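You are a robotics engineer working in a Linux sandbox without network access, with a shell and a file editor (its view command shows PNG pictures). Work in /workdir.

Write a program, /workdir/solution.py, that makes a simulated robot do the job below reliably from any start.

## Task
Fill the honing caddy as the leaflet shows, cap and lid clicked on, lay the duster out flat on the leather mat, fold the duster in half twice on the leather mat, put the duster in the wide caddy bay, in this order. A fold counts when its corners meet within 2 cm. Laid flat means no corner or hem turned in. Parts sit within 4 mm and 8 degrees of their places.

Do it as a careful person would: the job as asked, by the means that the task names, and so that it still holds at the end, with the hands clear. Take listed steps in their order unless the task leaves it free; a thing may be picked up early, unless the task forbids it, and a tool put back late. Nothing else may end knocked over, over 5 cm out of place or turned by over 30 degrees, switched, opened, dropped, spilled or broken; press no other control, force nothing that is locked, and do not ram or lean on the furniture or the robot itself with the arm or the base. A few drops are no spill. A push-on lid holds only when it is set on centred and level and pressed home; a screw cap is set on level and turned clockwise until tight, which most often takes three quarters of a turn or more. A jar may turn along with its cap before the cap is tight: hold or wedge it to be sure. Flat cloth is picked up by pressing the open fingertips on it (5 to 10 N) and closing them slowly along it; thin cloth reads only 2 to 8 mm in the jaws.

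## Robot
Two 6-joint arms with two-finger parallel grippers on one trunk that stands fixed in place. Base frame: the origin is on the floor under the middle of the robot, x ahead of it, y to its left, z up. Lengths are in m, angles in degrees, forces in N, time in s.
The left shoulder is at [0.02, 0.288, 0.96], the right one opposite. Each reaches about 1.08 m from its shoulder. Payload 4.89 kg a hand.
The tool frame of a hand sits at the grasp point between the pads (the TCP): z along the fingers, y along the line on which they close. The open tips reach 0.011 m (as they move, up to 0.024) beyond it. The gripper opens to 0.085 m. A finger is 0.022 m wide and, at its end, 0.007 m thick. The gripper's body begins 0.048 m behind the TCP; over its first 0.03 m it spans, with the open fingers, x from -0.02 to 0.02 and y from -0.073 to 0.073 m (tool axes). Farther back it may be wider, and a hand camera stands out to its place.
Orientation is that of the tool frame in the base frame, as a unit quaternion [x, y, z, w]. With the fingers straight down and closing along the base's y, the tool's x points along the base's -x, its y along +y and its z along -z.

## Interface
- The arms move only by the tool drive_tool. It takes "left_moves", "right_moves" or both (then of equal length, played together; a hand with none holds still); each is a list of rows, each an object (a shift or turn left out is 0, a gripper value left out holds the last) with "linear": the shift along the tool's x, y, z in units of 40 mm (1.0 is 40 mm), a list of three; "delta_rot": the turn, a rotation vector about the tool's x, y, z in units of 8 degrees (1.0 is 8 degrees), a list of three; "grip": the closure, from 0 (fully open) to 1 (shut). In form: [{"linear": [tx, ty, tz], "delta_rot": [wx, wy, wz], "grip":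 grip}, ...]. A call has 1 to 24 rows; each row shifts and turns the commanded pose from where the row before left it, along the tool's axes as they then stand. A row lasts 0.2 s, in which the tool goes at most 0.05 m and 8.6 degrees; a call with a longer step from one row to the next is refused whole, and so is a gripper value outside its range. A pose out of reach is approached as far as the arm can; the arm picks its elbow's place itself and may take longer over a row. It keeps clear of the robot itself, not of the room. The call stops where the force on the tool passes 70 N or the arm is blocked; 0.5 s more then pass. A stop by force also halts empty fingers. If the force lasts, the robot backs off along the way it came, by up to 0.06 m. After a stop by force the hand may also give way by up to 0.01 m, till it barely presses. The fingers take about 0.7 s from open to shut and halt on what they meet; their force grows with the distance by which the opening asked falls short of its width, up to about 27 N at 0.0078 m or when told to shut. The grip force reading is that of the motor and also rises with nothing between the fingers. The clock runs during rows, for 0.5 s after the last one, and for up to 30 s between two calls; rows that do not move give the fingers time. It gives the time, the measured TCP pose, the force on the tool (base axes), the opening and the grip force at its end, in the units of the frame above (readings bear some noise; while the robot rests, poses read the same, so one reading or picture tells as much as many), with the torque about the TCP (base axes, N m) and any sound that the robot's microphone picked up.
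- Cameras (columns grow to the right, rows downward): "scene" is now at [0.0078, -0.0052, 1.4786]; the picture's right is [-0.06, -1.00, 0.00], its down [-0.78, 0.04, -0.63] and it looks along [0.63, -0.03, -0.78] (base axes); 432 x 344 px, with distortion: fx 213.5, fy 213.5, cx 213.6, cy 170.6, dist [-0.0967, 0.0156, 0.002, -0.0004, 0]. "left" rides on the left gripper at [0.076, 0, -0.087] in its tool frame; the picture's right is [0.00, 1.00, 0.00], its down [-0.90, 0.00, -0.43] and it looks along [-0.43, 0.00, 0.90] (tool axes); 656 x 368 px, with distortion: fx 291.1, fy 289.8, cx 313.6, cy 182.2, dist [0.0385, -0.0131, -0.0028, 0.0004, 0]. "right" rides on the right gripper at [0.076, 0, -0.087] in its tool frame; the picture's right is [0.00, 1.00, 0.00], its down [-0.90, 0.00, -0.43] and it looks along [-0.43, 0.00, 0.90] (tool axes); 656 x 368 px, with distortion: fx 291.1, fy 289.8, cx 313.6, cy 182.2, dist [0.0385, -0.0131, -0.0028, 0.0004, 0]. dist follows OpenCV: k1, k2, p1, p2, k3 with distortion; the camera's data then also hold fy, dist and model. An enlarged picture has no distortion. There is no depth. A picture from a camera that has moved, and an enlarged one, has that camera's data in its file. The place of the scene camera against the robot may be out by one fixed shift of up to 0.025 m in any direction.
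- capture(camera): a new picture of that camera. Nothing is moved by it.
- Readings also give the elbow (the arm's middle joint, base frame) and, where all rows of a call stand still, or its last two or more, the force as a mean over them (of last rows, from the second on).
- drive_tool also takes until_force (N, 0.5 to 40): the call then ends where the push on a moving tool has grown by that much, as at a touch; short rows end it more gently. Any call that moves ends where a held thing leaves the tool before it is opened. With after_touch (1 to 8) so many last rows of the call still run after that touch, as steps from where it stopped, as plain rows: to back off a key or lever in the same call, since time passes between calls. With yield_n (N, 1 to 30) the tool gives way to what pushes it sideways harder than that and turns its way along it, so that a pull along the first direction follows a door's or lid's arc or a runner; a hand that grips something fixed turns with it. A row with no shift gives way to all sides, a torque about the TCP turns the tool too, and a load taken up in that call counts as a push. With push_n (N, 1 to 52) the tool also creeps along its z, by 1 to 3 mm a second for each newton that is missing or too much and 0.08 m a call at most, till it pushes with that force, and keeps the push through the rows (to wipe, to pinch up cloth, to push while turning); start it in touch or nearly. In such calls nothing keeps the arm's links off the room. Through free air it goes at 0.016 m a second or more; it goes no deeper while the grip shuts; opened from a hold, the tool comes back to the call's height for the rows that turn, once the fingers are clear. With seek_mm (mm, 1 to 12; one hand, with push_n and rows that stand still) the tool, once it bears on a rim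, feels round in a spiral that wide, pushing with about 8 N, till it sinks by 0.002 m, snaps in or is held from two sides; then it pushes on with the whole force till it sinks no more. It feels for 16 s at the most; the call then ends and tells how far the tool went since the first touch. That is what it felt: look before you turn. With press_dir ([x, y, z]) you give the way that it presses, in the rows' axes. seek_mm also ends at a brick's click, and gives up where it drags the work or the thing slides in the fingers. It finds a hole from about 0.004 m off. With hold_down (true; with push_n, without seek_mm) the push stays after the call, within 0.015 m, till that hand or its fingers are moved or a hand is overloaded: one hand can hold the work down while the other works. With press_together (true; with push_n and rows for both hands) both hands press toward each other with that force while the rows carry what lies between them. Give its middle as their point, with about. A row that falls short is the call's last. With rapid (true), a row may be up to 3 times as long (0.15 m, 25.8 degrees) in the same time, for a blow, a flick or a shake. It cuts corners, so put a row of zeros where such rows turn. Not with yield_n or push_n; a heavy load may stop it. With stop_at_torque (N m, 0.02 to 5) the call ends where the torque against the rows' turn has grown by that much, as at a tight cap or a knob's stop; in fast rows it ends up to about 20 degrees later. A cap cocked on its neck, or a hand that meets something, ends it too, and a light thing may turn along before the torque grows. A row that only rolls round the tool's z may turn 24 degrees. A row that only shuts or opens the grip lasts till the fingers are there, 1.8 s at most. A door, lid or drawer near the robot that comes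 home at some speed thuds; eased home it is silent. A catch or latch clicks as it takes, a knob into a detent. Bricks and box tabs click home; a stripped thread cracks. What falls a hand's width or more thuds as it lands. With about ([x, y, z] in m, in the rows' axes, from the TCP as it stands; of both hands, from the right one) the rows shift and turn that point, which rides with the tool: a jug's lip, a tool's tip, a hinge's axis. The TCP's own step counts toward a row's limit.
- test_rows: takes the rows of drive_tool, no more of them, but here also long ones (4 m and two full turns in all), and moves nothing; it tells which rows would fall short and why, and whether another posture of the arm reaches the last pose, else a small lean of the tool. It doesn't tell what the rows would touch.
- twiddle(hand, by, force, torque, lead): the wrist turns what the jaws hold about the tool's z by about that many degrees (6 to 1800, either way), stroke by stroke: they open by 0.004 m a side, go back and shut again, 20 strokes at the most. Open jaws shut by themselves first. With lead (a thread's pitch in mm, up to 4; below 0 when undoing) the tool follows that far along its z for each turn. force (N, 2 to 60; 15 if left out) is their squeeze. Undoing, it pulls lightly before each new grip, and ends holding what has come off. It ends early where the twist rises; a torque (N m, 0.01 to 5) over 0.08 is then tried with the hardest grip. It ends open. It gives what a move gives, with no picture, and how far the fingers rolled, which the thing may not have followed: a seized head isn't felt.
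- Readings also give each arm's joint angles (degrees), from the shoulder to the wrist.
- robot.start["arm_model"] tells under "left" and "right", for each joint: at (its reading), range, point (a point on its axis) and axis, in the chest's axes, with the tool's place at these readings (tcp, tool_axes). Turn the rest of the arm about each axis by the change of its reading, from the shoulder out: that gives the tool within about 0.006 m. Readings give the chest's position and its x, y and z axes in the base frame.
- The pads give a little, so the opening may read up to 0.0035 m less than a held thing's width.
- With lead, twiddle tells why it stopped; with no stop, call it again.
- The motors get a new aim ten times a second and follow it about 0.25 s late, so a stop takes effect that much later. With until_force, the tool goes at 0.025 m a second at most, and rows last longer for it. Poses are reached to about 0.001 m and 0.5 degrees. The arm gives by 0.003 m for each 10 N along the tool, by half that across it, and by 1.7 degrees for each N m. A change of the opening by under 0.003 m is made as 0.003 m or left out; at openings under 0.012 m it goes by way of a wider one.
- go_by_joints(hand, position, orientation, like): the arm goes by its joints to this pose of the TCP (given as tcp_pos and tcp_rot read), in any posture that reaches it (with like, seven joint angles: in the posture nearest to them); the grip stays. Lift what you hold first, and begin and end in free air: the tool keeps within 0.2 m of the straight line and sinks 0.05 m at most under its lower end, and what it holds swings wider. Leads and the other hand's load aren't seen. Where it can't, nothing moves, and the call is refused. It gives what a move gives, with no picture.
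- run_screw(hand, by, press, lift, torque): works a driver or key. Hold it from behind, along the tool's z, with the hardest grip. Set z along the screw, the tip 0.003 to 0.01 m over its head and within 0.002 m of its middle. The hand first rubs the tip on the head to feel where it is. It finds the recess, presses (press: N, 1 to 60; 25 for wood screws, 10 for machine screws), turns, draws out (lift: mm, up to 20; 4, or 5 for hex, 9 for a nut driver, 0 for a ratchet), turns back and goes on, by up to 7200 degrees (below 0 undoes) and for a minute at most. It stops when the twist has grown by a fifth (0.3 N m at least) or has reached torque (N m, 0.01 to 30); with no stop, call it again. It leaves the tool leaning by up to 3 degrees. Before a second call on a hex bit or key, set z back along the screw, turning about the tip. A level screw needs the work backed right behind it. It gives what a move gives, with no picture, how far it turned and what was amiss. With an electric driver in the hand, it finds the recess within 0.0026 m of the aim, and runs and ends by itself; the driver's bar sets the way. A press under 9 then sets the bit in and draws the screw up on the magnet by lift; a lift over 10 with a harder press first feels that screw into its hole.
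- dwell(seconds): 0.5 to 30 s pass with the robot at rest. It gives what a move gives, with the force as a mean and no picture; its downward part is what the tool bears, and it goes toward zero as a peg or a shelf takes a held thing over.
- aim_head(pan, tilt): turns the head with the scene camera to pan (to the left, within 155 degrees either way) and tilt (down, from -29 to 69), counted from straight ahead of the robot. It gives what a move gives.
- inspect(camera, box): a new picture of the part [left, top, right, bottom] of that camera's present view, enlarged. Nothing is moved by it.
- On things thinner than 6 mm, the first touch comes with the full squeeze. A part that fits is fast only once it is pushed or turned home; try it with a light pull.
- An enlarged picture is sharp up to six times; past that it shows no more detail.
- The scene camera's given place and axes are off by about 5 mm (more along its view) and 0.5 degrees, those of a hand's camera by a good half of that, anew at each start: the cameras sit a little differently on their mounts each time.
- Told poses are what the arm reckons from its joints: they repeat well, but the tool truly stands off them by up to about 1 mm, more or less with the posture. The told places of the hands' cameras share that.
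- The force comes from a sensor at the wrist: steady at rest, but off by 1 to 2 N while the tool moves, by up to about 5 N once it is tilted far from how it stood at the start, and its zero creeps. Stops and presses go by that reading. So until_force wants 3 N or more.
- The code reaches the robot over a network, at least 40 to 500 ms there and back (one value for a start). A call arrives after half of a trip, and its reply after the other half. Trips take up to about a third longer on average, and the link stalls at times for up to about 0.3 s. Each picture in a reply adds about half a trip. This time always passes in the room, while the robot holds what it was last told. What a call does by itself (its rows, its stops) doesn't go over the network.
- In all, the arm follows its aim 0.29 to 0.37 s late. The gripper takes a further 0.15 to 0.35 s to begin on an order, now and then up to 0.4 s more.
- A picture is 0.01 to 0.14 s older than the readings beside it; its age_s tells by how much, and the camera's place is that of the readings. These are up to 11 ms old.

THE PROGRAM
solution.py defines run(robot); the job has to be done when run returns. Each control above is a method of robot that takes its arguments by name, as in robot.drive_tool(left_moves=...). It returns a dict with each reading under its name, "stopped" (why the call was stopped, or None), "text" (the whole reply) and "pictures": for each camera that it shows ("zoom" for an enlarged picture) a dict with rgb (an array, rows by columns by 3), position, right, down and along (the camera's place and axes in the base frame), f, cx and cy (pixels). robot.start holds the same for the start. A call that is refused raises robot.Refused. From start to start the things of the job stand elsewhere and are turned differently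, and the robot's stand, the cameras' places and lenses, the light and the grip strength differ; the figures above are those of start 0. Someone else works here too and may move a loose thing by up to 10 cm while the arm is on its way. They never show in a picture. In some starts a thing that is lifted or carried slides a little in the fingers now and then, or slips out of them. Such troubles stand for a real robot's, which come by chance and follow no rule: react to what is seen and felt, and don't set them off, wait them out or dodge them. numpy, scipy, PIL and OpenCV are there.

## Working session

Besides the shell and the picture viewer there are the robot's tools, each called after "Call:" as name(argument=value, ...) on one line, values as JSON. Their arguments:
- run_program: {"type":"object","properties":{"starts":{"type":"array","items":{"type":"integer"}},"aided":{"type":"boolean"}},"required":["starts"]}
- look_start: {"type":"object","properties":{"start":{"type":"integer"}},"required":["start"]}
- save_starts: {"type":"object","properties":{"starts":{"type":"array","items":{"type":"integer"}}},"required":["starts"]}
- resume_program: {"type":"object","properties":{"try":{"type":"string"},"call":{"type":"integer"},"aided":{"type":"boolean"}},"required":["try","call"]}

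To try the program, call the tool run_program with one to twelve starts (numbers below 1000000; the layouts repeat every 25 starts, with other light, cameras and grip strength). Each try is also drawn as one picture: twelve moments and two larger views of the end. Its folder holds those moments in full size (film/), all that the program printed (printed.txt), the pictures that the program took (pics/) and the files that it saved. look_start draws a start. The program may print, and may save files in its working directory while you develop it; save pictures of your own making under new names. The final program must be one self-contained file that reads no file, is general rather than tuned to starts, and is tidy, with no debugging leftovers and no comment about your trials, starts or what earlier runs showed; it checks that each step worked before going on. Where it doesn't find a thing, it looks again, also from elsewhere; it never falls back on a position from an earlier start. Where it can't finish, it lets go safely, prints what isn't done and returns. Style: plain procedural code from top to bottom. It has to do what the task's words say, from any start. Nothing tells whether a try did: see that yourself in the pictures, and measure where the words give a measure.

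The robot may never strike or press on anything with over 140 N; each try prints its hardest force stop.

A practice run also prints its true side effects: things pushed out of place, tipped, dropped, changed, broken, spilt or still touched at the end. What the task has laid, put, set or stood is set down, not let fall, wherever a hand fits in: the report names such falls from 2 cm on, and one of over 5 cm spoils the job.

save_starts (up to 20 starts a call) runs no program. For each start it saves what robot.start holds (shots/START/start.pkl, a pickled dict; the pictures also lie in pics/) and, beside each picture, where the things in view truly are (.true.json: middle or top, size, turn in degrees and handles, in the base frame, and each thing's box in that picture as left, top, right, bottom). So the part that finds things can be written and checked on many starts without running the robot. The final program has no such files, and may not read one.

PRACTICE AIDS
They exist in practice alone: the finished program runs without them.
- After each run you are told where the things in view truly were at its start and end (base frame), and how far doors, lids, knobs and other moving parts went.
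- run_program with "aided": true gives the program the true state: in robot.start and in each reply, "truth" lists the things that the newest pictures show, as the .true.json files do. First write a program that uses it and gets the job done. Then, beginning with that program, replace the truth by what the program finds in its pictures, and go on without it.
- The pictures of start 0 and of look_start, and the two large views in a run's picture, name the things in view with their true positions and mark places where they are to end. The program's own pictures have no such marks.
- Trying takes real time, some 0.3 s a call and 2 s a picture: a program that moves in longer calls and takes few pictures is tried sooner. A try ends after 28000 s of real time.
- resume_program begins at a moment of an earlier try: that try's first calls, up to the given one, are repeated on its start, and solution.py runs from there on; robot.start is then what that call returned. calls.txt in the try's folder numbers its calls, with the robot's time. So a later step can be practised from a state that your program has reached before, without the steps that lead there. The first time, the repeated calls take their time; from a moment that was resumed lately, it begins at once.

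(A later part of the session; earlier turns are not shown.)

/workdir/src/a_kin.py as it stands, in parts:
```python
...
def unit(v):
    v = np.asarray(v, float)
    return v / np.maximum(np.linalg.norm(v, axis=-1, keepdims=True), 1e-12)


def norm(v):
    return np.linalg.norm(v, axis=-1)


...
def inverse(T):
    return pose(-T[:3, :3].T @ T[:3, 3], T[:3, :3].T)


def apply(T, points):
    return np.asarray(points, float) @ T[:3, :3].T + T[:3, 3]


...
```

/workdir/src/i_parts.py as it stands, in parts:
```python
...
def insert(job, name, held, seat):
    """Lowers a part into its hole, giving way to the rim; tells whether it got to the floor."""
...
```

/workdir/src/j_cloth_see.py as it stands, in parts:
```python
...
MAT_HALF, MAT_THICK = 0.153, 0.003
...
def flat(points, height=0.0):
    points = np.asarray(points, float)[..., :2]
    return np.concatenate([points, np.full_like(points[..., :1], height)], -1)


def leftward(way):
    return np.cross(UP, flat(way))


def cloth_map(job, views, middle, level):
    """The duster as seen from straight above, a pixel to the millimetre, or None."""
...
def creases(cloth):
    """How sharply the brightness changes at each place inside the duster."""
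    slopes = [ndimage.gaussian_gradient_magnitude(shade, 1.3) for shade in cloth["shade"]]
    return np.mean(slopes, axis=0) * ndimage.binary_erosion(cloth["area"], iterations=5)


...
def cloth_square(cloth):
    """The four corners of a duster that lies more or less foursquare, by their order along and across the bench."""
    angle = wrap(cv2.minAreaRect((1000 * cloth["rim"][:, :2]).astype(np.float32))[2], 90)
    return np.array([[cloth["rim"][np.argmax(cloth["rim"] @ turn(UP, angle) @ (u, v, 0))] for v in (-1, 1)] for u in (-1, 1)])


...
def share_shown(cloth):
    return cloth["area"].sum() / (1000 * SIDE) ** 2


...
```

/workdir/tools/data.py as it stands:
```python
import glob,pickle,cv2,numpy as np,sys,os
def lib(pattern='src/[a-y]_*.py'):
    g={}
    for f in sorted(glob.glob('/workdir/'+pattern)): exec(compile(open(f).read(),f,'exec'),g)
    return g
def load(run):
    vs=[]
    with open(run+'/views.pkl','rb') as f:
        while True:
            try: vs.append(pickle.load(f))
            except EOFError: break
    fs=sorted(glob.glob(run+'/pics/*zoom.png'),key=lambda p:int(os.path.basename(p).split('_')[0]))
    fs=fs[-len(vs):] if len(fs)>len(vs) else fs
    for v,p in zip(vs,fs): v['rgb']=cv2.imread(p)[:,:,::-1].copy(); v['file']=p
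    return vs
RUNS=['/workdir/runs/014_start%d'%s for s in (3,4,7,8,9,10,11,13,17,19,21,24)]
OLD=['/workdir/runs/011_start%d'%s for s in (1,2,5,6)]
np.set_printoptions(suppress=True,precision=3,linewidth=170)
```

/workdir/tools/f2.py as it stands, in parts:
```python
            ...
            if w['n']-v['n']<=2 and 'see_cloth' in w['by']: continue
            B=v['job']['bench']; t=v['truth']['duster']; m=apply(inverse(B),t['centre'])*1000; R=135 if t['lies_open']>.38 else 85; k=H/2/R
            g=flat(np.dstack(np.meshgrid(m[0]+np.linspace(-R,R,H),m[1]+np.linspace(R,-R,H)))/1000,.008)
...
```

```bash
cd /workdir; cat tools/seq.py; ls runs | grep 043; N=0,10 python tools/seq.py .42 $(ls runs | grep 043) 
```

```text
import sys; sys.path.insert(0,'/workdir/tools')
from data import *
globals().update(lib())
# seq.py px_per_mm run... : one row of top views (2nd of each see_cloth pair) per run; label = action that led to it
k=float(sys.argv[1]); rows=[]; R=int(os.environ.get('R',165)); lo,hi=map(int,os.environ.get('N','1,12').split(','))
for a in sys.argv[2:]:
    vs=[v for v in load('/workdir/runs/'+a) if 'see_cloth' in v['by']]; vs=[v for v,w in zip(vs,vs[1:]+[{'n':1e9}]) if w['n']-v['n']>2]
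    L=[(int(l.split()[0][1:]),l) for l in open('/workdir/runs/%s/log.txt'%a) if l[0]=='#']; ims=[]; last=0
    for v in vs:
        lab=' '.join((l.split("'")[1]+l.split(',')[1] if 'PLAN (' in l else l.split('<')[1].split()[0][:9]+('!' if 'False' in l else '') if '<' in l and any(w in l for w in('stretch','fold','stow','lay False','toss')) else '') for n,l in L if last<=n<v['n']).split(); last=v['n']
        B=v['job']['bench']; g=flat(np.dstack(np.meshgrid(np.arange(-R,R,1/k),np.arange(R,-R,-1/k)))/1000,.004)
        im=sample(v['rgb'].astype(np.float32),project(v,apply(B,g)))[:,:,::-1]; im=np.clip(im*215/np.percentile(im[...,2],97),0,255).astype(np.uint8).copy()
        if 'duster' in v['truth']:
            for j,p in enumerate(apply(inverse(B),v['truth']['duster']['own_corners'])*1000): cv2.circle(im,(int((p[0]+R)*k),int((R-p[1])*k)),3,[(0,0,255),(255,0,0),(0,255,0),(255,255,255)][j],1)
        cv2.putText(im,'%s #%d %s'%(a[9:],v['n'],' '.join(lab)),(2,10),0,.38,(255,255,255),1); ims.append(im)
    rows.append(ims[lo:hi] if hi else ims[lo:])
n=max(map(len,rows)); cv2.imwrite('/workdir/pics/m1.png',np.vstack([np.hstack(r+[0*im]*(n-len(r))) for r in rows]))
043_start0
043_start10
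043_start11
043_start13
043_start2
043_start3
043_start4
043_start5
043_start6
043_start7
043_start8
043_start9
```

View /workdir/pics/m1.png

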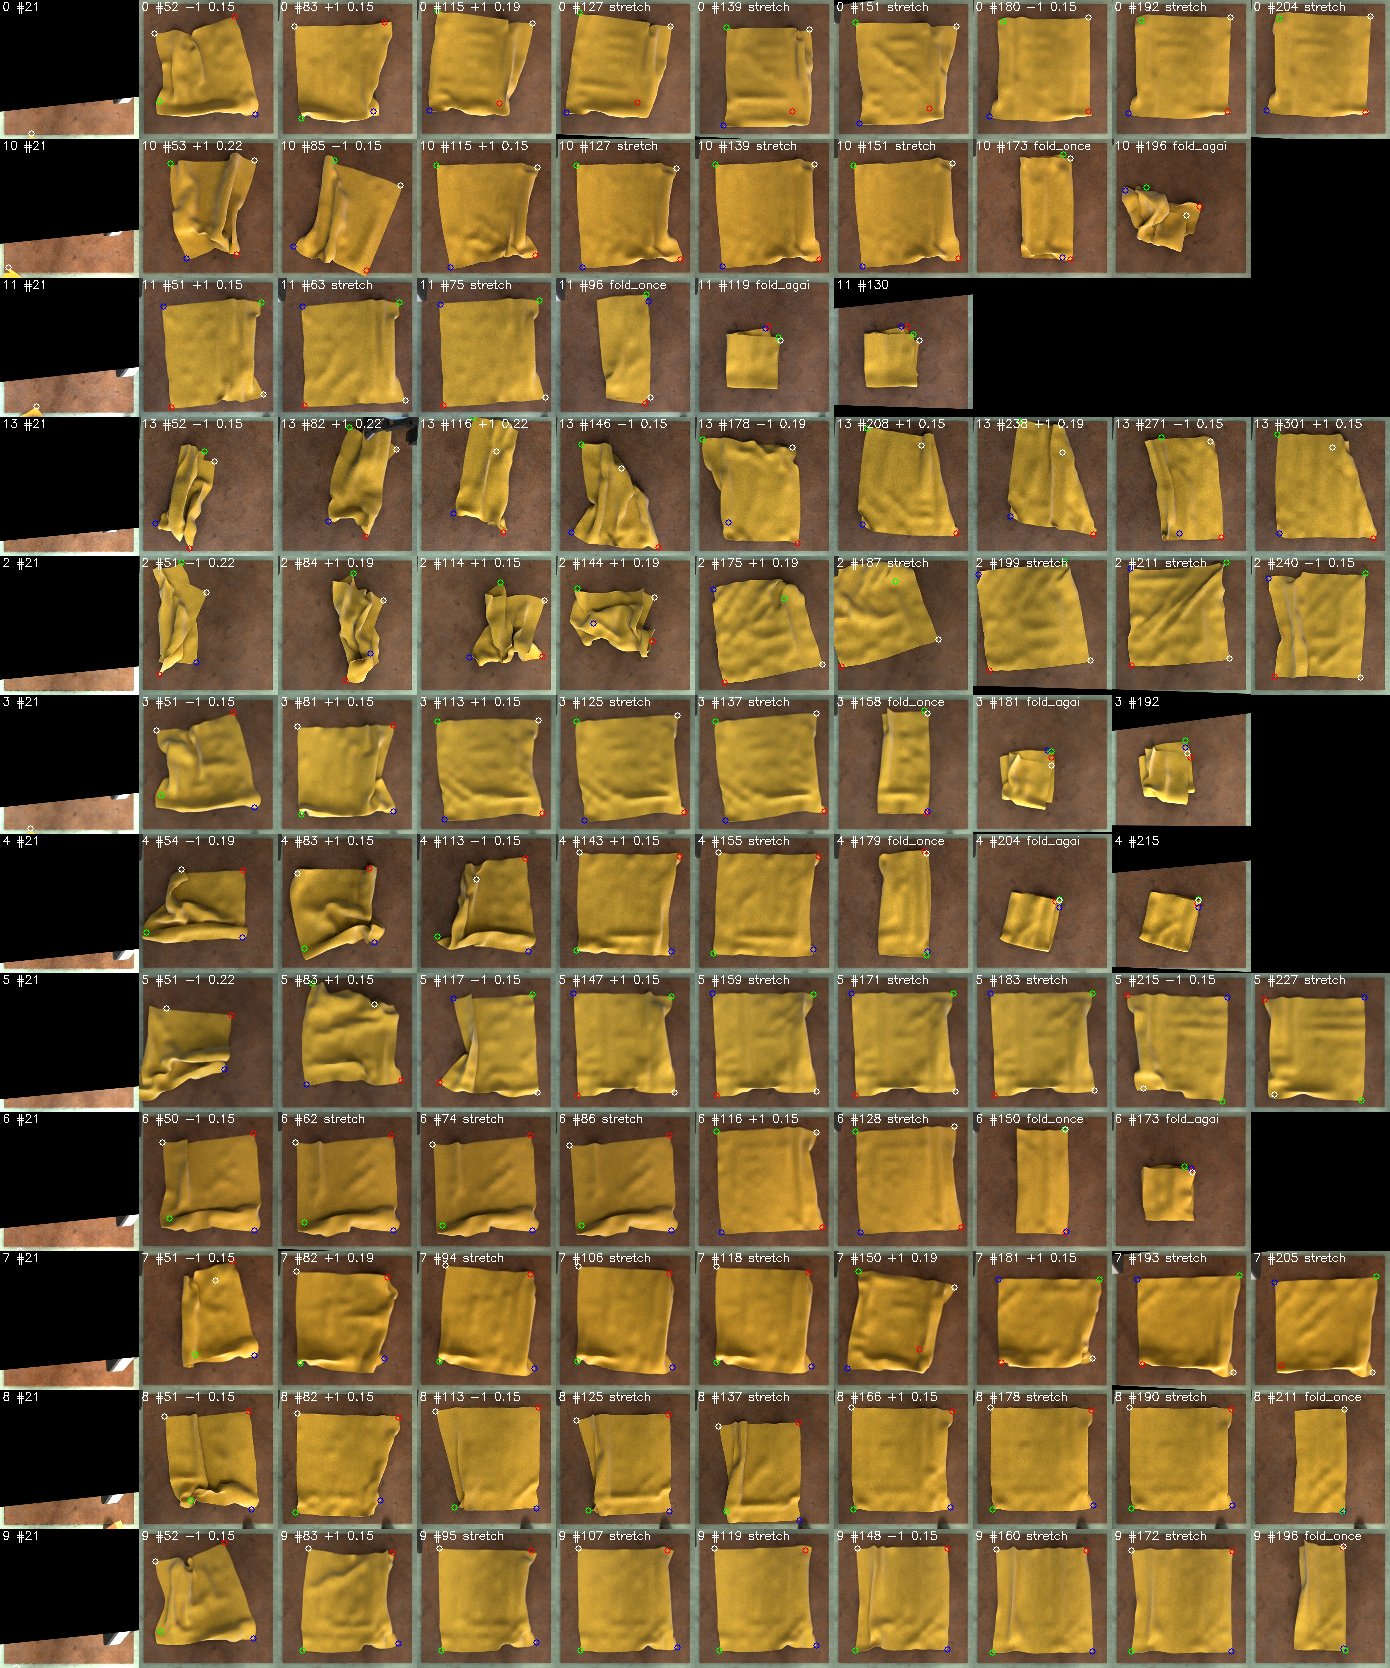

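```bash
cd /workdir; cat tools/data.py; cat > dev/t_side.py <<'EOF'
import sys; sys.path.insert(0,'/workdir/tools')
from data import *
globals().update(lib())
def clouts(runs):
    for a in runs:
        vs=[v for v in load('/workdir/runs/'+a) if 'see_cloth' in v['by']]
        for v,w in zip(vs,vs[1:]):
            if w['n']-v['n']<=3 and 'duster' in w['truth'] and (w['job']['bench'][:3,0]@(w['pose'][:3,2]-v['pose'][:3,2]))>.1:
                c=cloth_map(w['job'],[v,w],np.zeros(3),MAT_THICK)
                if c and c['whole']: yield a,w,c
if __name__=='__main__':
    out=[(a,w['n'],apply(inverse(w['job']['bench']),w['truth']['duster']['own_corners']),w['truth']['duster'],c) for a,w,c in clouts(sys.argv[1:])]
    pickle.dump(out,open('/tmp/clouts.pkl','wb')); print(len(out))
EOF
python dev/t_side.py $(ls runs | grep 043)
cat > dev/t_side2.py <<'EOF'
import sys; sys.path.insert(0,'/workdir/tools')
from data import *
globals().update(lib())
ims=[]
for a,n,own,t,c in pickle.load(open('/tmp/clouts.pkl','rb')):
    if share_shown(c)<.8: continue
    sq=cloth_square(c); k=.72
    sh=c['shade'].mean(0); sh=sh-np.median(sh[c['area']]); im=np.clip(128+300*sh,0,255)*c['area']; im=cv2.cvtColor(cv2.resize(im[130:430,130:430][::-1].astype(np.uint8),None,fx=k,fy=k,interpolation=cv2.INTER_AREA),cv2.COLOR_GRAY2BGR)
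    P=c['origin']+flat(np.dstack(np.meshgrid(*[np.arange(560)/1000]*2))); depth=ndimage.distance_transform_edt(c['area'])
    cr=creases(c)
    ring=[sq[0,0],sq[1,0],sq[1,1],sq[0,1]]
    for A,B in zip(ring,ring[1:]+ring[:1]):
        w=unit(B-A); nn=leftward(w); L=norm(B-A); r=c['rim']; s=(r-A)@w; d=(r-A)@nn; m=(s>.008)&(s<L-.008)&(d<np.minimum(s,L-s))
        S,D=(P-A)@w,(P-A)@nn; band=(depth>5)&(depth<30)&(D<np.minimum(S,L-S)); edge=(depth>1.5)&(depth<12)&(D<np.minimum(S,L-S))
        p=((A+B)/2+nn*.05)*1000
        cv2.putText(im,'%d %d %d'%(1000*np.ptp(d[m]),1e4*cr[band].mean(),100*np.sqrt((sh[edge]**2).mean())),(int((p[0]+150)*k)-28,int((150-p[1])*k)+4),0,.38,(0,255,255),1)
    cv2.putText(im,'%s #%d %.2f/%.2f h%d'%(a[9:],n,share_shown(c),t['lies_open'],1000*(t['top_z']-.743)),(2,10),0,.38,(255,255,255),1); ims.append(im)
ims=ims[::1][:63]
while len(ims)%7: ims.append(0*ims[0])
cv2.imwrite('/workdir/pics/m1.png',np.vstack([np.hstack(ims[k:k+7]) for k in range(0,len(ims),7)]))
EOF
python dev/t_side2.py
```

```text
import glob,pickle,cv2,numpy as np,sys,os
def lib(pattern='src/[a-y]_*.py'):
    g={}
    for f in sorted(glob.glob('/workdir/'+pattern)): exec(compile(open(f).read(),f,'exec'),g)
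    return g
def load(run):
    vs=[]
    with open(run+'/views.pkl','rb') as f:
        while True:
            try: vs.append(pickle.load(f))
            except EOFError: break
    fs=sorted(glob.glob(run+'/pics/*zoom.png'),key=lambda p:int(os.path.basename(p).split('_')[0]))
    fs=fs[-len(vs):] if len(fs)>len(vs) else fs
    for v,p in zip(vs,fs): v['rgb']=cv2.imread(p)[:,:,::-1].copy(); v['file']=p
    return vs
RUNS=['/workdir/runs/014_start%d'%s for s in (3,4,7,8,9,10,11,13,17,19,21,24)]
OLD=['/workdir/runs/011_start%d'%s for s in (1,2,5,6)]
np.set_printoptions(suppress=True,precision=3,linewidth=170)
112
```

View /workdir/pics/m1.png

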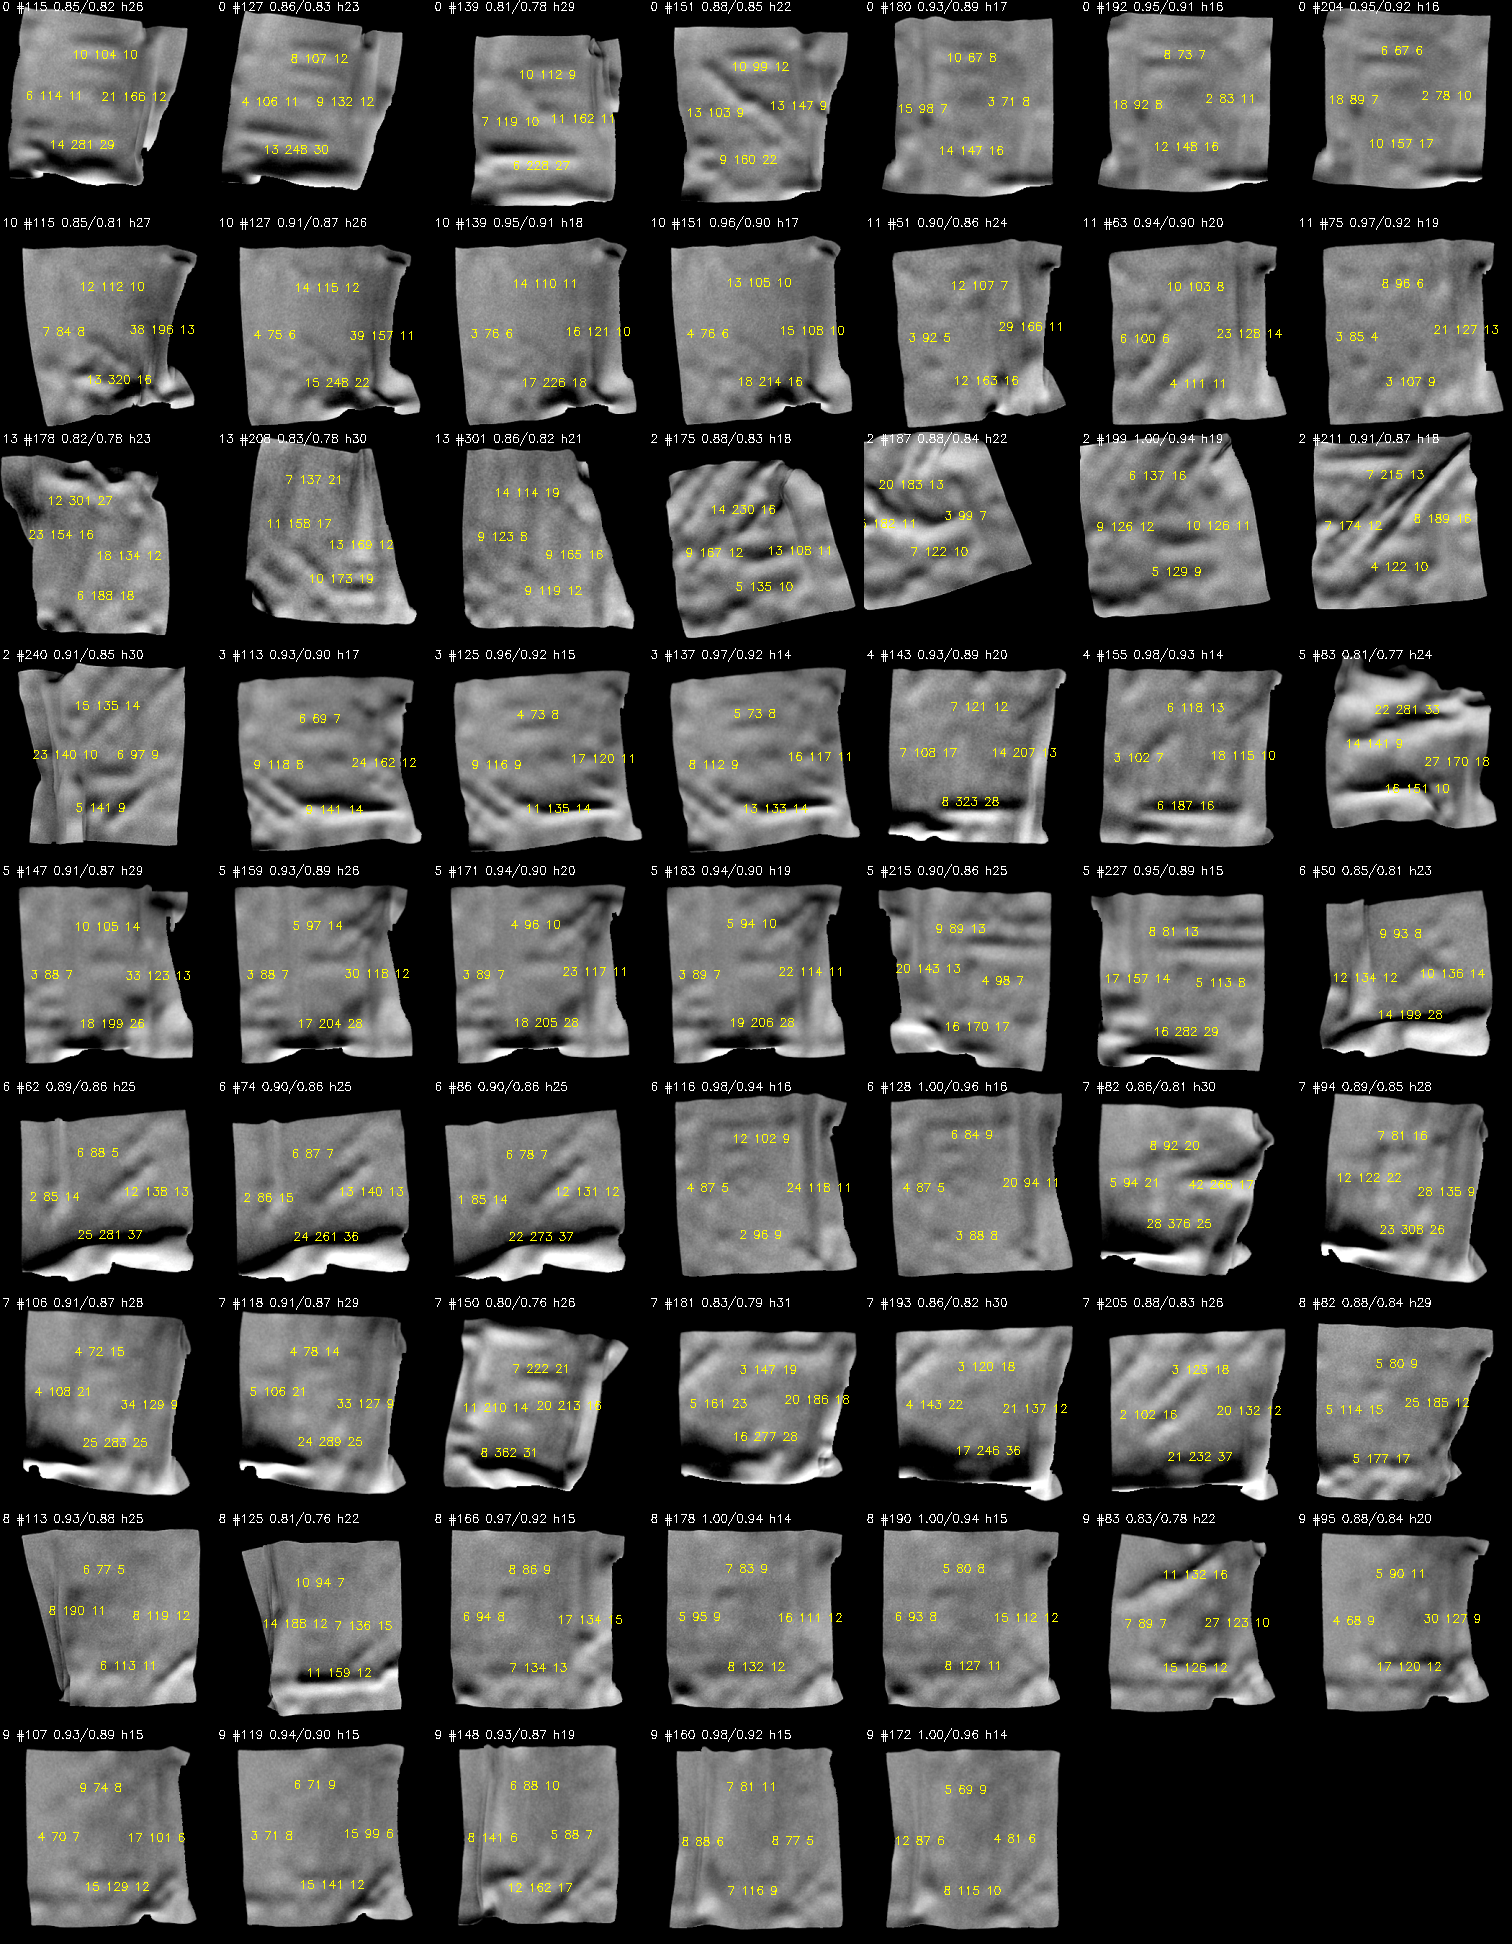

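```bash
cd /workdir; grep -h -B5 "< stretch" runs/043_start3/log.txt | cut -c1-170 | head -14; python - <<'EOF'
import json,glob
for s in (0,1,105):
    for t in json.load(open(glob.glob('/workdir/shots/%d/pics/*scene.true.json'%s)[0])):
        if t['name']=='duster': print({k:v for k,v in t.items() if k not in('own_corners','box')})
EOF
cat src/g_survey.py src/h_plan.py src/i_parts.py
```

```text
#116   . 257.1 {} l5 [869.3 145.2 784.6] F[ 0.9 -0.1  0.3] g0.0 r5 [735.9   5.1 783.3] F[1.3 1.  0.2] g0.0 
#117   . 259.2 {'until_force': 5} r5 [735.1   4.8 769.4] F[0.5 0.1 1.4] g0.0 !! stopped in row 5 (right hand): touch
#118   . 261.2 {'until_force': 5} l5 [869.9 145.4 769.6] F[0.6 0.3 1.1] g0.0 !! stopped in row 5 (left hand): touch
#119   . 263.0 {'push_n': 6} l4 [882.1 157.4 769.4] F[-2.3 -1.9  4.7] g0.0 r4 [737.3   3.2 769.3] F[-0.9  3.2  6.4] g0.0 
#120   . 264.5 {} l3 [882.8 158.2 826.9] F[ 0.6  0.7 -0.4] g0.0 r3 [738.3   1.8 826.4] F[ 0.9  0.2 -0.5] g0.0 
#120  < stretch True 
--
#128   . 279.4 {} l5 [877.8 151.3 784.3] F[0.4 0.4 0.3] g0.0 r5 [743.1   1.7 784.1] F[ 0.6 -0.6  0.4] g0.0 
#129   . 281.5 {'until_force': 5} r5 [742.8   2.5 769.5] F[1.3 0.3 2.6] g0.0 !! stopped in row 5 (right hand): touch
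#130   . 283.7 {'until_force': 5} l5 [877.5 151.  769.5] F[0.6 0.7 1.7] g0.0 !! stopped in row 5 (left hand): touch
#131   . 285.2 {'push_n': 6} l3 [884.8 157.5 769.3] F[-3.1 -2.3  4.8] g0.0 r3 [743.9   1.6 769.4] F[-0.7  3.   6. ] g0.0 
#132   . 286.8 {} l3 [885.6 159.1 826.6] F[ 0.6  0.4 -0.5] g0.0 r3 [744.4   1.2 826.6] F[0.2 0.4 0.1] g0.0 
#132  < stretch True 


# ---------------------------------------------------------------- looking round

REST = {"left": pose((0.33, 0.36, 1.03), tool_axes(-UP, (-1, 0, 0))),
        "right": pose((0.45, -0.6, 1.05), tool_axes(-UP, (-1, 0, 0)))}


def set_bench(job, mat, toward):
    """The mat lies square on the bench, which runs from it toward this bearing."""
    job["things"]["mat"] = job["bench"] = pose(mat[:3, 3], turn(UP, toward + wrap(bearing(mat[:, 0]) - toward, 90)))


def find_bench(job):
    """Finds the mat with the head's camera, and the side of it on which the caddy stands."""
    drive(job, {hand: [T] for hand, T in REST.items()})
    pan, tilt = job["now"]["head pan, tilt"]
    beside = np.array([(u, v, 0.02) for u in np.arange(0.18, 0.6, 0.01) for v in np.arange(-0.3, 0.05, 0.01)])
    for aside, down in ((0, 0), (20, 0), (-20, 0), (0, -15)):
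        if aside or down:
            note(job, job["robot"].aim_head(pan=pan + aside, tilt=tilt + down))
        view = look(job, "scene")
        job["head"] = view["told"]
        mat = search(job, [view], "mat")
        if mat is not None:
            sides = [mat @ pose(axes=turn(UP, angle)) for angle in (0, 90, 180, 270)]
            wood = [sample(mask(view, "wood"), project(view, apply(side, beside))).mean() for side in sides]
            if max(wood) > 0.25:
                set_bench(job, mat, bearing(sides[np.argmax(wood)][:, 0]))
                return True
    return False


def survey(job, places=(0, 0.22, 0.45, 0.68), slant=0.2):
    """Pictures of the bench top from above."""
    heap, bench = job["heap"], job["bench"]
    drive(job, {"right": [shifted(tcp(job, "right"), max(0.0, bench[2, 3] + 0.15 - tcp(job, "right")[2, 3]) * UP)]})
    job["heap"] = [block(bench, FREE_TOP[0], np.array(FREE_TOP[1]) + 0.11 * UP)]
    views = [go_and_look(job, "right", apply(bench, box_corners((u, -0.18, 0.02), (0.24, 0.22, 0.02))), 0.49,
                         slant * bench[:3, 1] - UP) for u in places]
    job["heap"] = heap
    return [view for view in views if view]


def move_caddy(job, caddy):
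    """Notes a new pose of the caddy, and of all that sits in it."""
    move = caddy @ inverse(job["things"].setdefault("caddy", caddy))
    job["things"].update({name: move @ job["things"][name] for name in job["seated"]}, caddy=caddy)


def find_caddy(job, views):
    caddy = search(job, views, "caddy", hunch=job["things"].get("caddy"))
    if caddy is None:
        return False
    caddy, count = max((caddy_by_dots(job, view, caddy @ pose(axes=turn(UP, end)), [0.01, 0.01, 0, 0, 0, 2], 0.011)
                        for view in views for end in (0, 180)), key=lambda found: found[1])
    if count >= 3:
        move_caddy(job, caddy)
    return count >= 3


def cloth_patch(view):
    """The largest patch of the duster's colour in the picture."""
    yellow = cv2.morphologyEx(mask(view, "yellow"), cv2.MORPH_OPEN, np.ones((3, 3)))
    patches, count = ndimage.label(cv2.morphologyEx(yellow, cv2.MORPH_CLOSE, np.ones((5, 5))))
    return ndimage.binary_fill_holes(patches == 1 + np.argmax(np.bincount(patches.ravel(), minlength=2)[1:]))


def note_heap(job, view):
    """Notes the room that the duster takes, strip by strip."""
    pixels = np.argwhere(cloth_patch(view))[::3, ::-1]
    points = apply(inverse(job["bench"]), on_level(view, pixels, job["bench"][2, 3] + 0.012))
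    job["cloth near"] = points
    strips = [points[points[:, 1] // 0.03 == k] for k in np.unique(points[:, 1] // 0.03)]
    job["heap"] = [block(job["bench"], [*strip.min(0)[:2], 0], [*strip.max(0)[:2], 0.05]) for strip in strips]


def find_parts(job, views, fallen=()):
    """Looks for every part that isn't seated yet; those that may have fallen also in other ways and places."""
    loose = [name for name in SEATS if name not in job["seated"]]
    for name in loose:
        T, match, seen = fit(job, views, name, job["things"][name], LYING, 0.005) if name in job["things"] else (None, 0, 1)
        if match > 0.8:
            job["things"][name] = T
        elif seen > 0.5:
            job["things"].pop(name, None)
    level = job["bench"][2, 3]
    for name in loose:
        if name not in job["things"]:
            T = None if name in fallen else search(job, views, name)
            if T is None:
                T = search(job, views, name, ways_to_lie(name), [level, level + 0.008, level + 0.03])
            if T is not None:
                job["things"][name] = T


def get_to_know(job):
    """Finds the bench, the caddy and the parts, and how the right hand's camera sits."""
    if not find_bench(job):
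        return False
    along, back = job["bench"][:3, 0], job["bench"][:3, 1]
    for slant in (0.2, 0.35, 0.05):
        views = survey(job, slant=slant)
        if not find_caddy(job, views):
            continue
        dots = apply(job["things"]["caddy"], box_corners(DOTS.mean(0) + [-0.02, -0.015, 0], (0.075, 0.075, 0)))
        near = [go_and_look(job, "right", dots, 0.27, sight - UP, side)
                for sight, side in ((0.6 * back, -back), (0.6 * along, -along), (-0.1 * back, back - 0.3 * along))]
        error, caddy = calibrate(job, views, [view for view in near if view])
        job["mount error"]["right"], job["things"]["caddy"] = error, caddy
        views = [dict(view, pose=view["told"] @ error) for view in views]
        rough = shifted(job["bench"], (caddy[2, 3] - job["bench"][2, 3]) * UP)
        rough = fit(job, views, "mat", rough, [0.03, 0.03, 0, 0, 0, 3], 0.05)[0]
        mat = search(job, views, "mat", levels=[caddy[2, 3]], hunch=rough)
        if mat is not None:
            set_bench(job, mat, bearing(along))
            note_heap(job, views[0])
            find_parts(job, views)
            if all(name in job["things"] for name in SEATS):
                return True
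    return bool(job["heap"])


# ---------------------------------------------------------------- choosing grasps

TAKING_ROOM, LEAVING_ROOM = 0.012, 0.005


@functools.lru_cache(maxsize=None)
def grasps(name):
    """Ways to hold a part: the tool's pose in the part's frame, the width held and how awkward it is."""
    kind, found = SHAPES[name]["kind"], []

    def add(width, x, z, tilt, cost, frame=np.eye(4)):
        for roll in (0, 180):
            axes = turn([0, 1, 0], tilt) @ tool_axes(-UP, heading(roll))
            found.append((frame @ pose([x, 0, z], axes) @ pose((0.011 - tip_reach(width)) * UP), width, cost))

    for tilt in (0, 12, 22, 30, 37, 45, 52, 60, 70, 80, 90, 105, 120, 135):
        corner = 0.011 * np.abs(heading(tilt)).sum()
        if kind == "bench stone" and tilt <= 60:
            for x in (0, 0.018, -0.018, 0.034):
                add(0.014, x, 0.0245 + corner, tilt, tilt / 30 + 50 * abs(x))
            if tilt == 45:
                add(0.042, 0.034, corner - 0.005, tilt, 5, pose(0.021 * UP, turn([1, 0, 0], 90)))
        elif kind in ("slip stone", "brush"):
            for z in (0.061, 0.048) if tilt < 90 else (0.04,):
                add(0.013, corner - 0.0045 if tilt > 25 else 0, z, tilt, abs(tilt - 45) / 20 + 60 * (0.061 - z) if tilt < 90 else tilt / 45)
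        elif SHAPES[name]["round"] and tilt <= 70:
            width = 2 * SHAPES[name]["solids"][0][0]
            add(width, 0, {"bottle": 0.037, "pot": 0.0245, "cap": 0.004, "lid": 0.002}[kind] + corner, tilt, tilt / 20)
            if kind == "cap" and tilt == 45:
                add(width, corner - 0.007, 0.014, tilt, 5)
    return sorted(found, key=lambda grasp: grasp[2])


@functools.lru_cache(maxsize=None)
def symmetries(name):
    kind, middle = SHAPES[name]["kind"], SHAPES[name]["middle"]
    step = 5 if SHAPES[name]["round"] else 180 if kind == "bench stone" else 90
    return [pose(middle, turn(UP, spin) @ turn([1, 0, 0], flip)) @ pose(-middle)
            for flip in ((0, 180) if "stone" in kind else (0,)) for spin in range(0, 360, step)]


def posture_cost(T, opening, solids, heap, limit=np.inf):
    """How ill the right arm stands with the tool at T; infinite where it can't get there from above."""
    joints = solve_arm("right", T)
    if joints is None or T[2, 2] > -0.15:
        return np.inf
    cost = max(0, 45 - joints[2]) / 12 + abs(joints[5]) / 200
    if cost >= limit or solve_arm("right", shifted(T, 0.06 * UP)) is None:
        return np.inf
    balls = arm_balls("right", joints, opening)
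    room = distances(solids, balls[:, :3]) - 1.1 * balls[:, 3]
    if room.min() < 0.0008:
        return np.inf
    if heap is not None:
        cost += 200 * max(0.0, 0.015 - distance_to(heap, balls))
    return cost + 0.012 / (room[balls[:, 3] > 0].min() + 0.002)


def best_hold(job, name, T, grasp, spare, twist=0):
    """The cost of the easiest of the like ways to have this grasp on a part at T, and the part's pose for it.

    With a twist, the closing fingers turn the part by that much where it stands."""
    solids, heap = obstacles(job, [name, "duster"]), stack_solids(job["heap"]) if job["heap"] else None
    least, best = np.inf, T
    for S in symmetries(name):
        turned = T @ S
        if twist:
            turned = nudged(turned, apply(turned @ grasp[0], 0.013 * UP), np.eye(3), np.array([0, 0, 0, 0, 0, twist]))
            if overlaps(job, name, turned, 0.001):
                continue
        cost = posture_cost(turned @ grasp[0], grasp[1] + spare, solids, heap, least)
        if cost < least:
            least, best = cost, turned
    return least, best


def takings(job, name, T, room=TAKING_ROOM):
    """The grasps with which a part can be taken where it lies: cost, grasp, the part's pose and the opening."""
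    for twists in ((0,), (20, -20), (35, -35))[:3 if SHAPES[name]["kind"] == "bench stone" else 1]:
        found = []
        for grasp, twist in itertools.product(grasps(name), twists):
            if grasp[2] < min([option[0] for option in found], default=np.inf) + 2.5:
                spare = room + 0.0006 * abs(twist)
                cost, held = best_hold(job, name, T, grasp, spare, twist)
                found.append((cost + grasp[2], grasp, held, grasp[1] + spare))
        if min(option[0] for option in found) < 7:
            break
    return sorted([option for option in found if option[0] < np.inf], key=lambda option: option[0])


def plan_carry(job, name, options, end):
    """The easiest of these ways to take a part that also sets it down at the end pose, or None."""
    best = None
    for taking, grasp, first, opening in options:
        if best is None or taking + 0.5 < best["cost"]:
            leaving, last = best_hold(job, name, end, grasp, LEAVING_ROOM)
            if taking + leaving < (best["cost"] if best else np.inf):
                best = {"cost": taking + leaving, "grasp": grasp[0], "width": grasp[1], "opening": opening, "from": first, "to": last}
    return best


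def free_spots(job, name):
    """Roomy places on the bare bench or the mat, the handiest first."""
    grid = apply(job["bench"], [(u, v, 0) for u in np.arange(-0.1, 0.7, 0.02) for v in np.arange(-0.3, 0.09, 0.02)])
    high = distances(obstacles(job, [name]), grid + 0.06 * UP)
    low = distances(stack_solids(things_as_solids(job, [name, "mat"]) + job["heap"]), grid + 0.005 * UP)
    inset = 0.153 - np.abs(apply(inverse(job["things"]["mat"]), grid)[:, :2]).max(1)
    reach = norm((grid - ARM_BASE)[:, :2])
    costs = norm(grid - job["things"][name][:3, 3]) + 1.5 * reach + 8 * np.maximum(0.085 - low, 0)
    fit_for_it = (high > 0.05) & (low > 0.055) & (np.abs(inset) > 0.05) & (reach < 0.92)
    chosen = []
    for spot in (grid + 0.003 * UP * (inset > 0)[:, None])[fit_for_it][np.argsort(costs[fit_for_it])]:
        if all(norm(spot - other_spot) > 0.07 for other_spot in chosen):
            chosen.append(spot)
    return chosen[:4]


def seat_of(job, name):
    holder, place = SEATS[name]
    return job["things"][holder] @ pose(np.array(place) / 1000)


def plan_aside(job, name):
    """A carry that sets a part down as it stands, on a free spot within easy reach."""
    options, axes = takings(job, name, job["things"][name]), job["things"][name][:3, :3]
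    plans = (plan_carry(job, name, options, resting(name, axes, spot)) for spot in free_spots(job, name))
    return next(filter(None, plans), None)


def plan_step(job, name):
    """The next carry of a part, and whether it ends in the seat; if not, it ends where a new grasp will do."""
    options, seat = takings(job, name, job["things"][name]), seat_of(job, name)
    direct = plan_carry(job, name, options, seat)
    if not options or (direct and direct["cost"] < 11):
        return direct, True
    for spot, axes in itertools.product(free_spots(job, name), ways_to_lie(name)):
        detours = []
        for yaw in [0] if SHAPES[name]["round"] and axes[2, 2] > 0.9 else range(0, 360, 30):
            halfway = resting(name, turn(UP, yaw) @ axes, spot)
            first = plan_carry(job, name, options, halfway)
            second = first and plan_carry(job, name, takings(job, name, halfway), seat)
            if second and (direct is None or second["cost"] < direct["cost"] - 3):
                detours.append((0.3 * first["cost"] + second["cost"], first))
        if detours:
            return min(detours, key=lambda detour: detour[0])[1], False
    return direct, True


# ---------------------------------------------------------------- handling the parts

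def likest(name, T, like):
    """Of the poses that look the same as T, the one nearest to another pose."""
    if SHAPES[name]["round"]:
        return pose(T[:3, 3], tool_axes(T[:3, 2], like[:3, 0]))
    return min((T @ S for S in symmetries(name)), key=lambda same: norm(turn_between(same, like)))


def apart(name, A, B):
    """How far any point of a thing moves between two poses."""
    return float(norm(apply(A, SHAPES[name]["hull"]) - apply(B, SHAPES[name]["hull"])).max())


def lower(job, by, limit, step):
    """Goes straight down till the push has grown to the limit; tells why it stopped early."""
    return drive(job, {"right": [shifted(tcp(job, "right"), -by * UP)]}, step=step, until_force=limit)


def lift(job, hand, by, **options):
    return drive(job, {hand: [shifted(tcp(job, hand), by * UP)]}, **options)


def settle_at(job, goal, step=0.01):
    for _ in range(3):
        stopped = drive(job, {"right": [goal]}, step=step)
        if stopped or (norm(tcp(job, "right")[:3, 3] - goal[:3, 3]) < 0.0006 and norm(turn_between(tcp(job, "right"), goal)) < 0.3):
            break


def holding(job, plan):
    return abs(gap(job, "right") - plan["width"] + 0.0015) < 0.0045


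def take(job, name, plan):
    """Takes a part up and gives its pose in the hand, or None where it isn't where it was or isn't held."""
    known, goal = job["things"][name], plan["from"] @ plan["grasp"]
    if not travel(job, "right", shifted(goal, 0.06 * UP), plan["opening"], rest=2):
        return None
    hull = apply(known, SHAPES[name]["hull"])
    view = look(job, "right", np.vstack([hull + way for way in 0.02 * np.vstack([np.eye(3), -np.eye(3)])]), 1.0)
    found = search(job, [view], name, [known[:3, :3]], [hull[:, 2].min()], hunch=known)
    if found is None or apart(name, likest(name, found, known), known) > 0.012:
        del job["things"][name]
        return None
    job["things"][name] = found = likest(name, found, known)
    goal = found @ inverse(known) @ goal
    drive(job, {"right": [shifted(goal, 0.05 * UP)]})
    drive(job, {"right": [goal]}, step=0.005, until_force=5)
    if abs(tcp(job, "right")[2, 3] - goal[2, 3]) < 0.003:
        grip(job, "right", 0)
    off = inverse(tcp(job, "right")) @ goal
    if not holding(job, plan):
        grip(job, "right", plan["opening"])
    lift(job, "right", 0.05, step=0.015)
    del job["things"][name]
    return pose(off[:3, 3] * [1, 0, 1]) @ inverse(plan["grasp"]) if holding(job, plan) else None


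def held_as_seen(job, view, name, held):
    """The part's pose in the hand, corrected where the picture shows that it has slid."""
    hand = tcp(job, "right")
    _, firm_match, _ = fit(job, [view], name, hand @ held, [0.0003, 0.0003, 0.0003, 0.1, 0.1, 0.1], 0.002, hand[:3, :3])
    slid, slid_match, _ = fit(job, [view], name, hand @ held, [0.003, 0.0001, 0.003, 0.1, 4, 0.1], 0.014, hand[:3, :3])
    return inverse(hand) @ slid if slid_match > firm_match + 0.15 else held


def refresh_caddy(job, view):
    """Refines the place of the caddy; tells whether it is still there."""
    caddy, count = caddy_by_dots(job, view, job["things"]["caddy"], [0.0015, 0.0015, 0.0004, 0, 0, 0.4], 0.005)
    if count < 2:
        _, match, seen = fit(job, [view], "caddy", caddy, [0.001, 0.001, 0, 0, 0, 0.3], 0.004)
        if seen > 0.1 and match < 0.4:
            return False
    move_caddy(job, caddy)
    return True


def insert(job, name, held, seat):
    """Lowers a part into its hole, giving way to the rim; tells whether it got to the floor."""
    goal = seat @ inverse(held)
    settle_at(job, shifted(goal, 0.026 * UP))
    free = force(job, "right")
    for _ in range(4):
        lower(job, tcp(job, "right")[2, 3] - goal[2, 3] + 0.001, 4, 0.0025)
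        push = (force(job, "right") - free) * [1, 1, 0]
        if tcp(job, "right")[2, 3] - goal[2, 3] < 0.004:
            return True
        if norm(push) < 0.7:
            break
        drive(job, {"right": [shifted(tcp(job, "right"), 0.003 * UP + 0.001 * unit(push))]})
    return False


def press_on(job, name, held, seat):
    """Presses a cap or lid home; tells whether it clicked."""
    goal = seat @ inverse(held)
    settle_at(job, shifted(goal, (SHAPES[SEATS[name][0]]["height"] - SEATS[name][1][2] / 1000 + 0.003) * UP))
    job["heard"] = []
    lower(job, tcp(job, "right")[2, 3] - goal[2, 3] + 0.004, 4, 0.002)
    if tcp(job, "right")[2, 3] - goal[2, 3] > 0.008:
        return False
    for push in (24, 10):
        lower(job, 0.014, push, 0.0015)
        if any("snap" in sound or "click" in sound for sound in job["heard"]):
            return True
    return False


def set_down(job, name, held, spot):
    """Lowers a part till it touches; tells whether that was on the bench."""
    goal = spot @ inverse(held)
    drive(job, {"right": [shifted(goal, 0.02 * UP)]}, step=0.01)
    lower(job, 0.028, 3, 0.003)
    return tcp(job, "right")[2, 3] - goal[2, 3] < 0.009


def let_go(job, width):
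    lift(job, "right", 0.0005)
    grip(job, "right", width + LEAVING_ROOM)
    lift(job, "right", 0.06, step=0.015, rest=1)


def bring_over(job, name, held, end):
    load = moved_balls(held, np.pad(SHAPES[name]["hull"], ((0, 0), (0, 1))))
    return travel(job, "right", shifted(end @ inverse(held), 0.038 * UP), load=load, rest=2)


def deliver(job, name, plan, held, to_seat):
    """Puts the held part where the plan says; gives its pose there, or None, and its pose in the hand."""
    place = set_down if not to_seat else insert if SEATS[name][0] == "caddy" else press_on
    end = plan["to"]
    for _ in range(3):
        if not bring_over(job, name, held, end) or not holding(job, plan):
            break
        shown = apply(tcp(job, "right") @ held, SHAPES[name]["hull"])
        view = look(job, "right", np.vstack([shown, apply(job["things"]["caddy"], DOTS)]) if to_seat else shown, 1.25)
        held = held_as_seen(job, view, name, held)
        if to_seat:
            job["things"][name] = tcp(job, "right") @ held
            still_there = refresh_caddy(job, view)
            del job["things"][name]
            if not still_there and not find_caddy(job, [look(job, "right")]):
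                break
            end = likest(name, seat_of(job, name), end)
            if not still_there:
                continue
        if place(job, name, held, end) and holding(job, plan):
            return end, held
        lift(job, "right", 0.012, step=0.006)
    return None, held


def carry(job, name, plan, to_seat):
    """Takes a part to where the plan says, or else back to where it lay; then looks whether it is there."""
    held = take(job, name, plan)
    if held is None:
        return
    end, held = deliver(job, name, plan, held, to_seat)
    if end is None and holding(job, plan):
        end, to_seat = plan["from"], False
        if bring_over(job, name, held, end):
            set_down(job, name, held, end)
        else:
            lower(job, 0.15, 3, 0.005)
    if not holding(job, plan):
        return
    let_go(job, plan["width"])
    shown = apply(end, SHAPES[name]["hull"])
    view = look(job, "right", np.vstack([shown, apply(job["things"]["caddy"], DOTS)]) if to_seat else shown, 1.3)
    _, match, seen = fit(job, [view], name, end, [0.001, 0.001, 0.001, 0.3, 0.3, 1], 0.004)
    if match > 0.5 or seen < 0.2:
        job["things"][name] = end
        if to_seat:
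            job["seated"].append(name)
            refresh_caddy(job, view)


def seat_part(job, name):
    """Finds a part and brings it to its seat, anew after each mishap; tells whether it sits there."""
    slants = [0.2, 0.4, 0.0] * 2
    for _ in range(12):
        if name not in job["things"]:
            if not slants:
                break
            views = survey(job, slant=slants.pop(0))
            find_caddy(job, views)
            find_parts(job, views, [name])
            continue
        plan, to_seat = plan_step(job, name)
        if plan is None:
            break
        carry(job, name, plan, to_seat)
        if name in job["seated"]:
            return True
    return False


def foreseen(job, upto, caddy):
    """The job as it will stand, with the caddy at this pose, when all parts before the named one are seated."""
    later = dict(job, things=dict(job["things"], caddy=caddy))
    for name in itertools.takewhile(lambda name: name != upto, SEATS):
        later["things"][name] = seat_of(later, name)
    return later


def fetch_early(job, name):
    """Brings a far part nearer now if the parts that stand in the caddy later would bar the way to it."""
    if name in job["things"]:
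        later = foreseen(job, "pot", job["things"]["caddy"])
        plan = plan_carry(later, name, takings(later, name, job["things"][name]), seat_of(later, name))
        plan = plan_aside(job, name) if plan is None or plan["cost"] > 8 else None
        if plan:
            carry(job, name, plan, False)


def wells_cost(job, caddy):
    """How hard it will be to get at the pot's well with the caddy at this pose."""
    later = {name: foreseen(job, name, caddy) for name in ("pot", "lid")}
    return max(min(grasp[2] + best_hold(later[name], name, seat_of(later[name], name), grasp, LEAVING_ROOM)[0]
                   for grasp in grasps(name)[:8]) for name in later)


def swing_caddy(job):
    """Where the wells are out of easy reach, draws that end of the caddy a little nearer by a seated stone."""
    caddy, handle = job["things"]["caddy"], "fine bench stone"
    pivot = caddy[:3, 3] - 0.135 * job["bench"][:3, 0]
    for angle in (0, 7, 12, 17):
        swing = nudged(np.eye(4), pivot, np.eye(3), np.array([0, 0, 0, 0, 0, -angle]))
        if wells_cost(job, swing @ caddy) < 4:
            break
    if angle == 0:
        return
    job["things"]["caddy"] = swing @ caddy
    in_the_way = [name for name in SEATS if name in job["things"] and name not in job["seated"] and distances(
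        stack_solids(solids_of("caddy", swing @ caddy)), apply(job["things"][name], SHAPES[name]["hull"])).min() < 0.02]
    heap, job["heap"], job["things"]["caddy"] = job["heap"], job["heap"] + solids_of("caddy", swing @ caddy), caddy
    for name in in_the_way:
        plan = plan_aside(job, name)
        if plan:
            carry(job, name, plan, False)
    job["heap"] = heap
    options = takings(job, handle, job["things"][handle], 0.005)
    if options:
        hold = options[0][2] @ options[0][1][0]
        if travel(job, "right", shifted(hold, 0.03 * UP), 0.019) and not drive(job, {"right": [hold]}, step=0.005, until_force=5):
            grip(job, "right", 0)
            drive(job, {"right": [swing @ hold]}, step=0.005, until_force=30)
            let_go(job, 0.014)
            move_caddy(job, swing @ caddy)
    find_caddy(job, survey(job, [0.45]))


def fill_caddy(job):
    for name in SEATS:
        if name == "fine slip stone":
            for far in sorted(("bottle", "pot"), key=lambda far: norm(job["things"].get(far, np.eye(4))[:3, 3] - ARM_BASE)):
                fetch_early(job, far)
        if name == "pot":
            swing_caddy(job)
        if not seat_part(job, name):
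            return False
    return TrueTraceback (most recent call last):
  File "<stdin>", line 4, in <module>
TypeError: string indices must be integers, not 'str'
```

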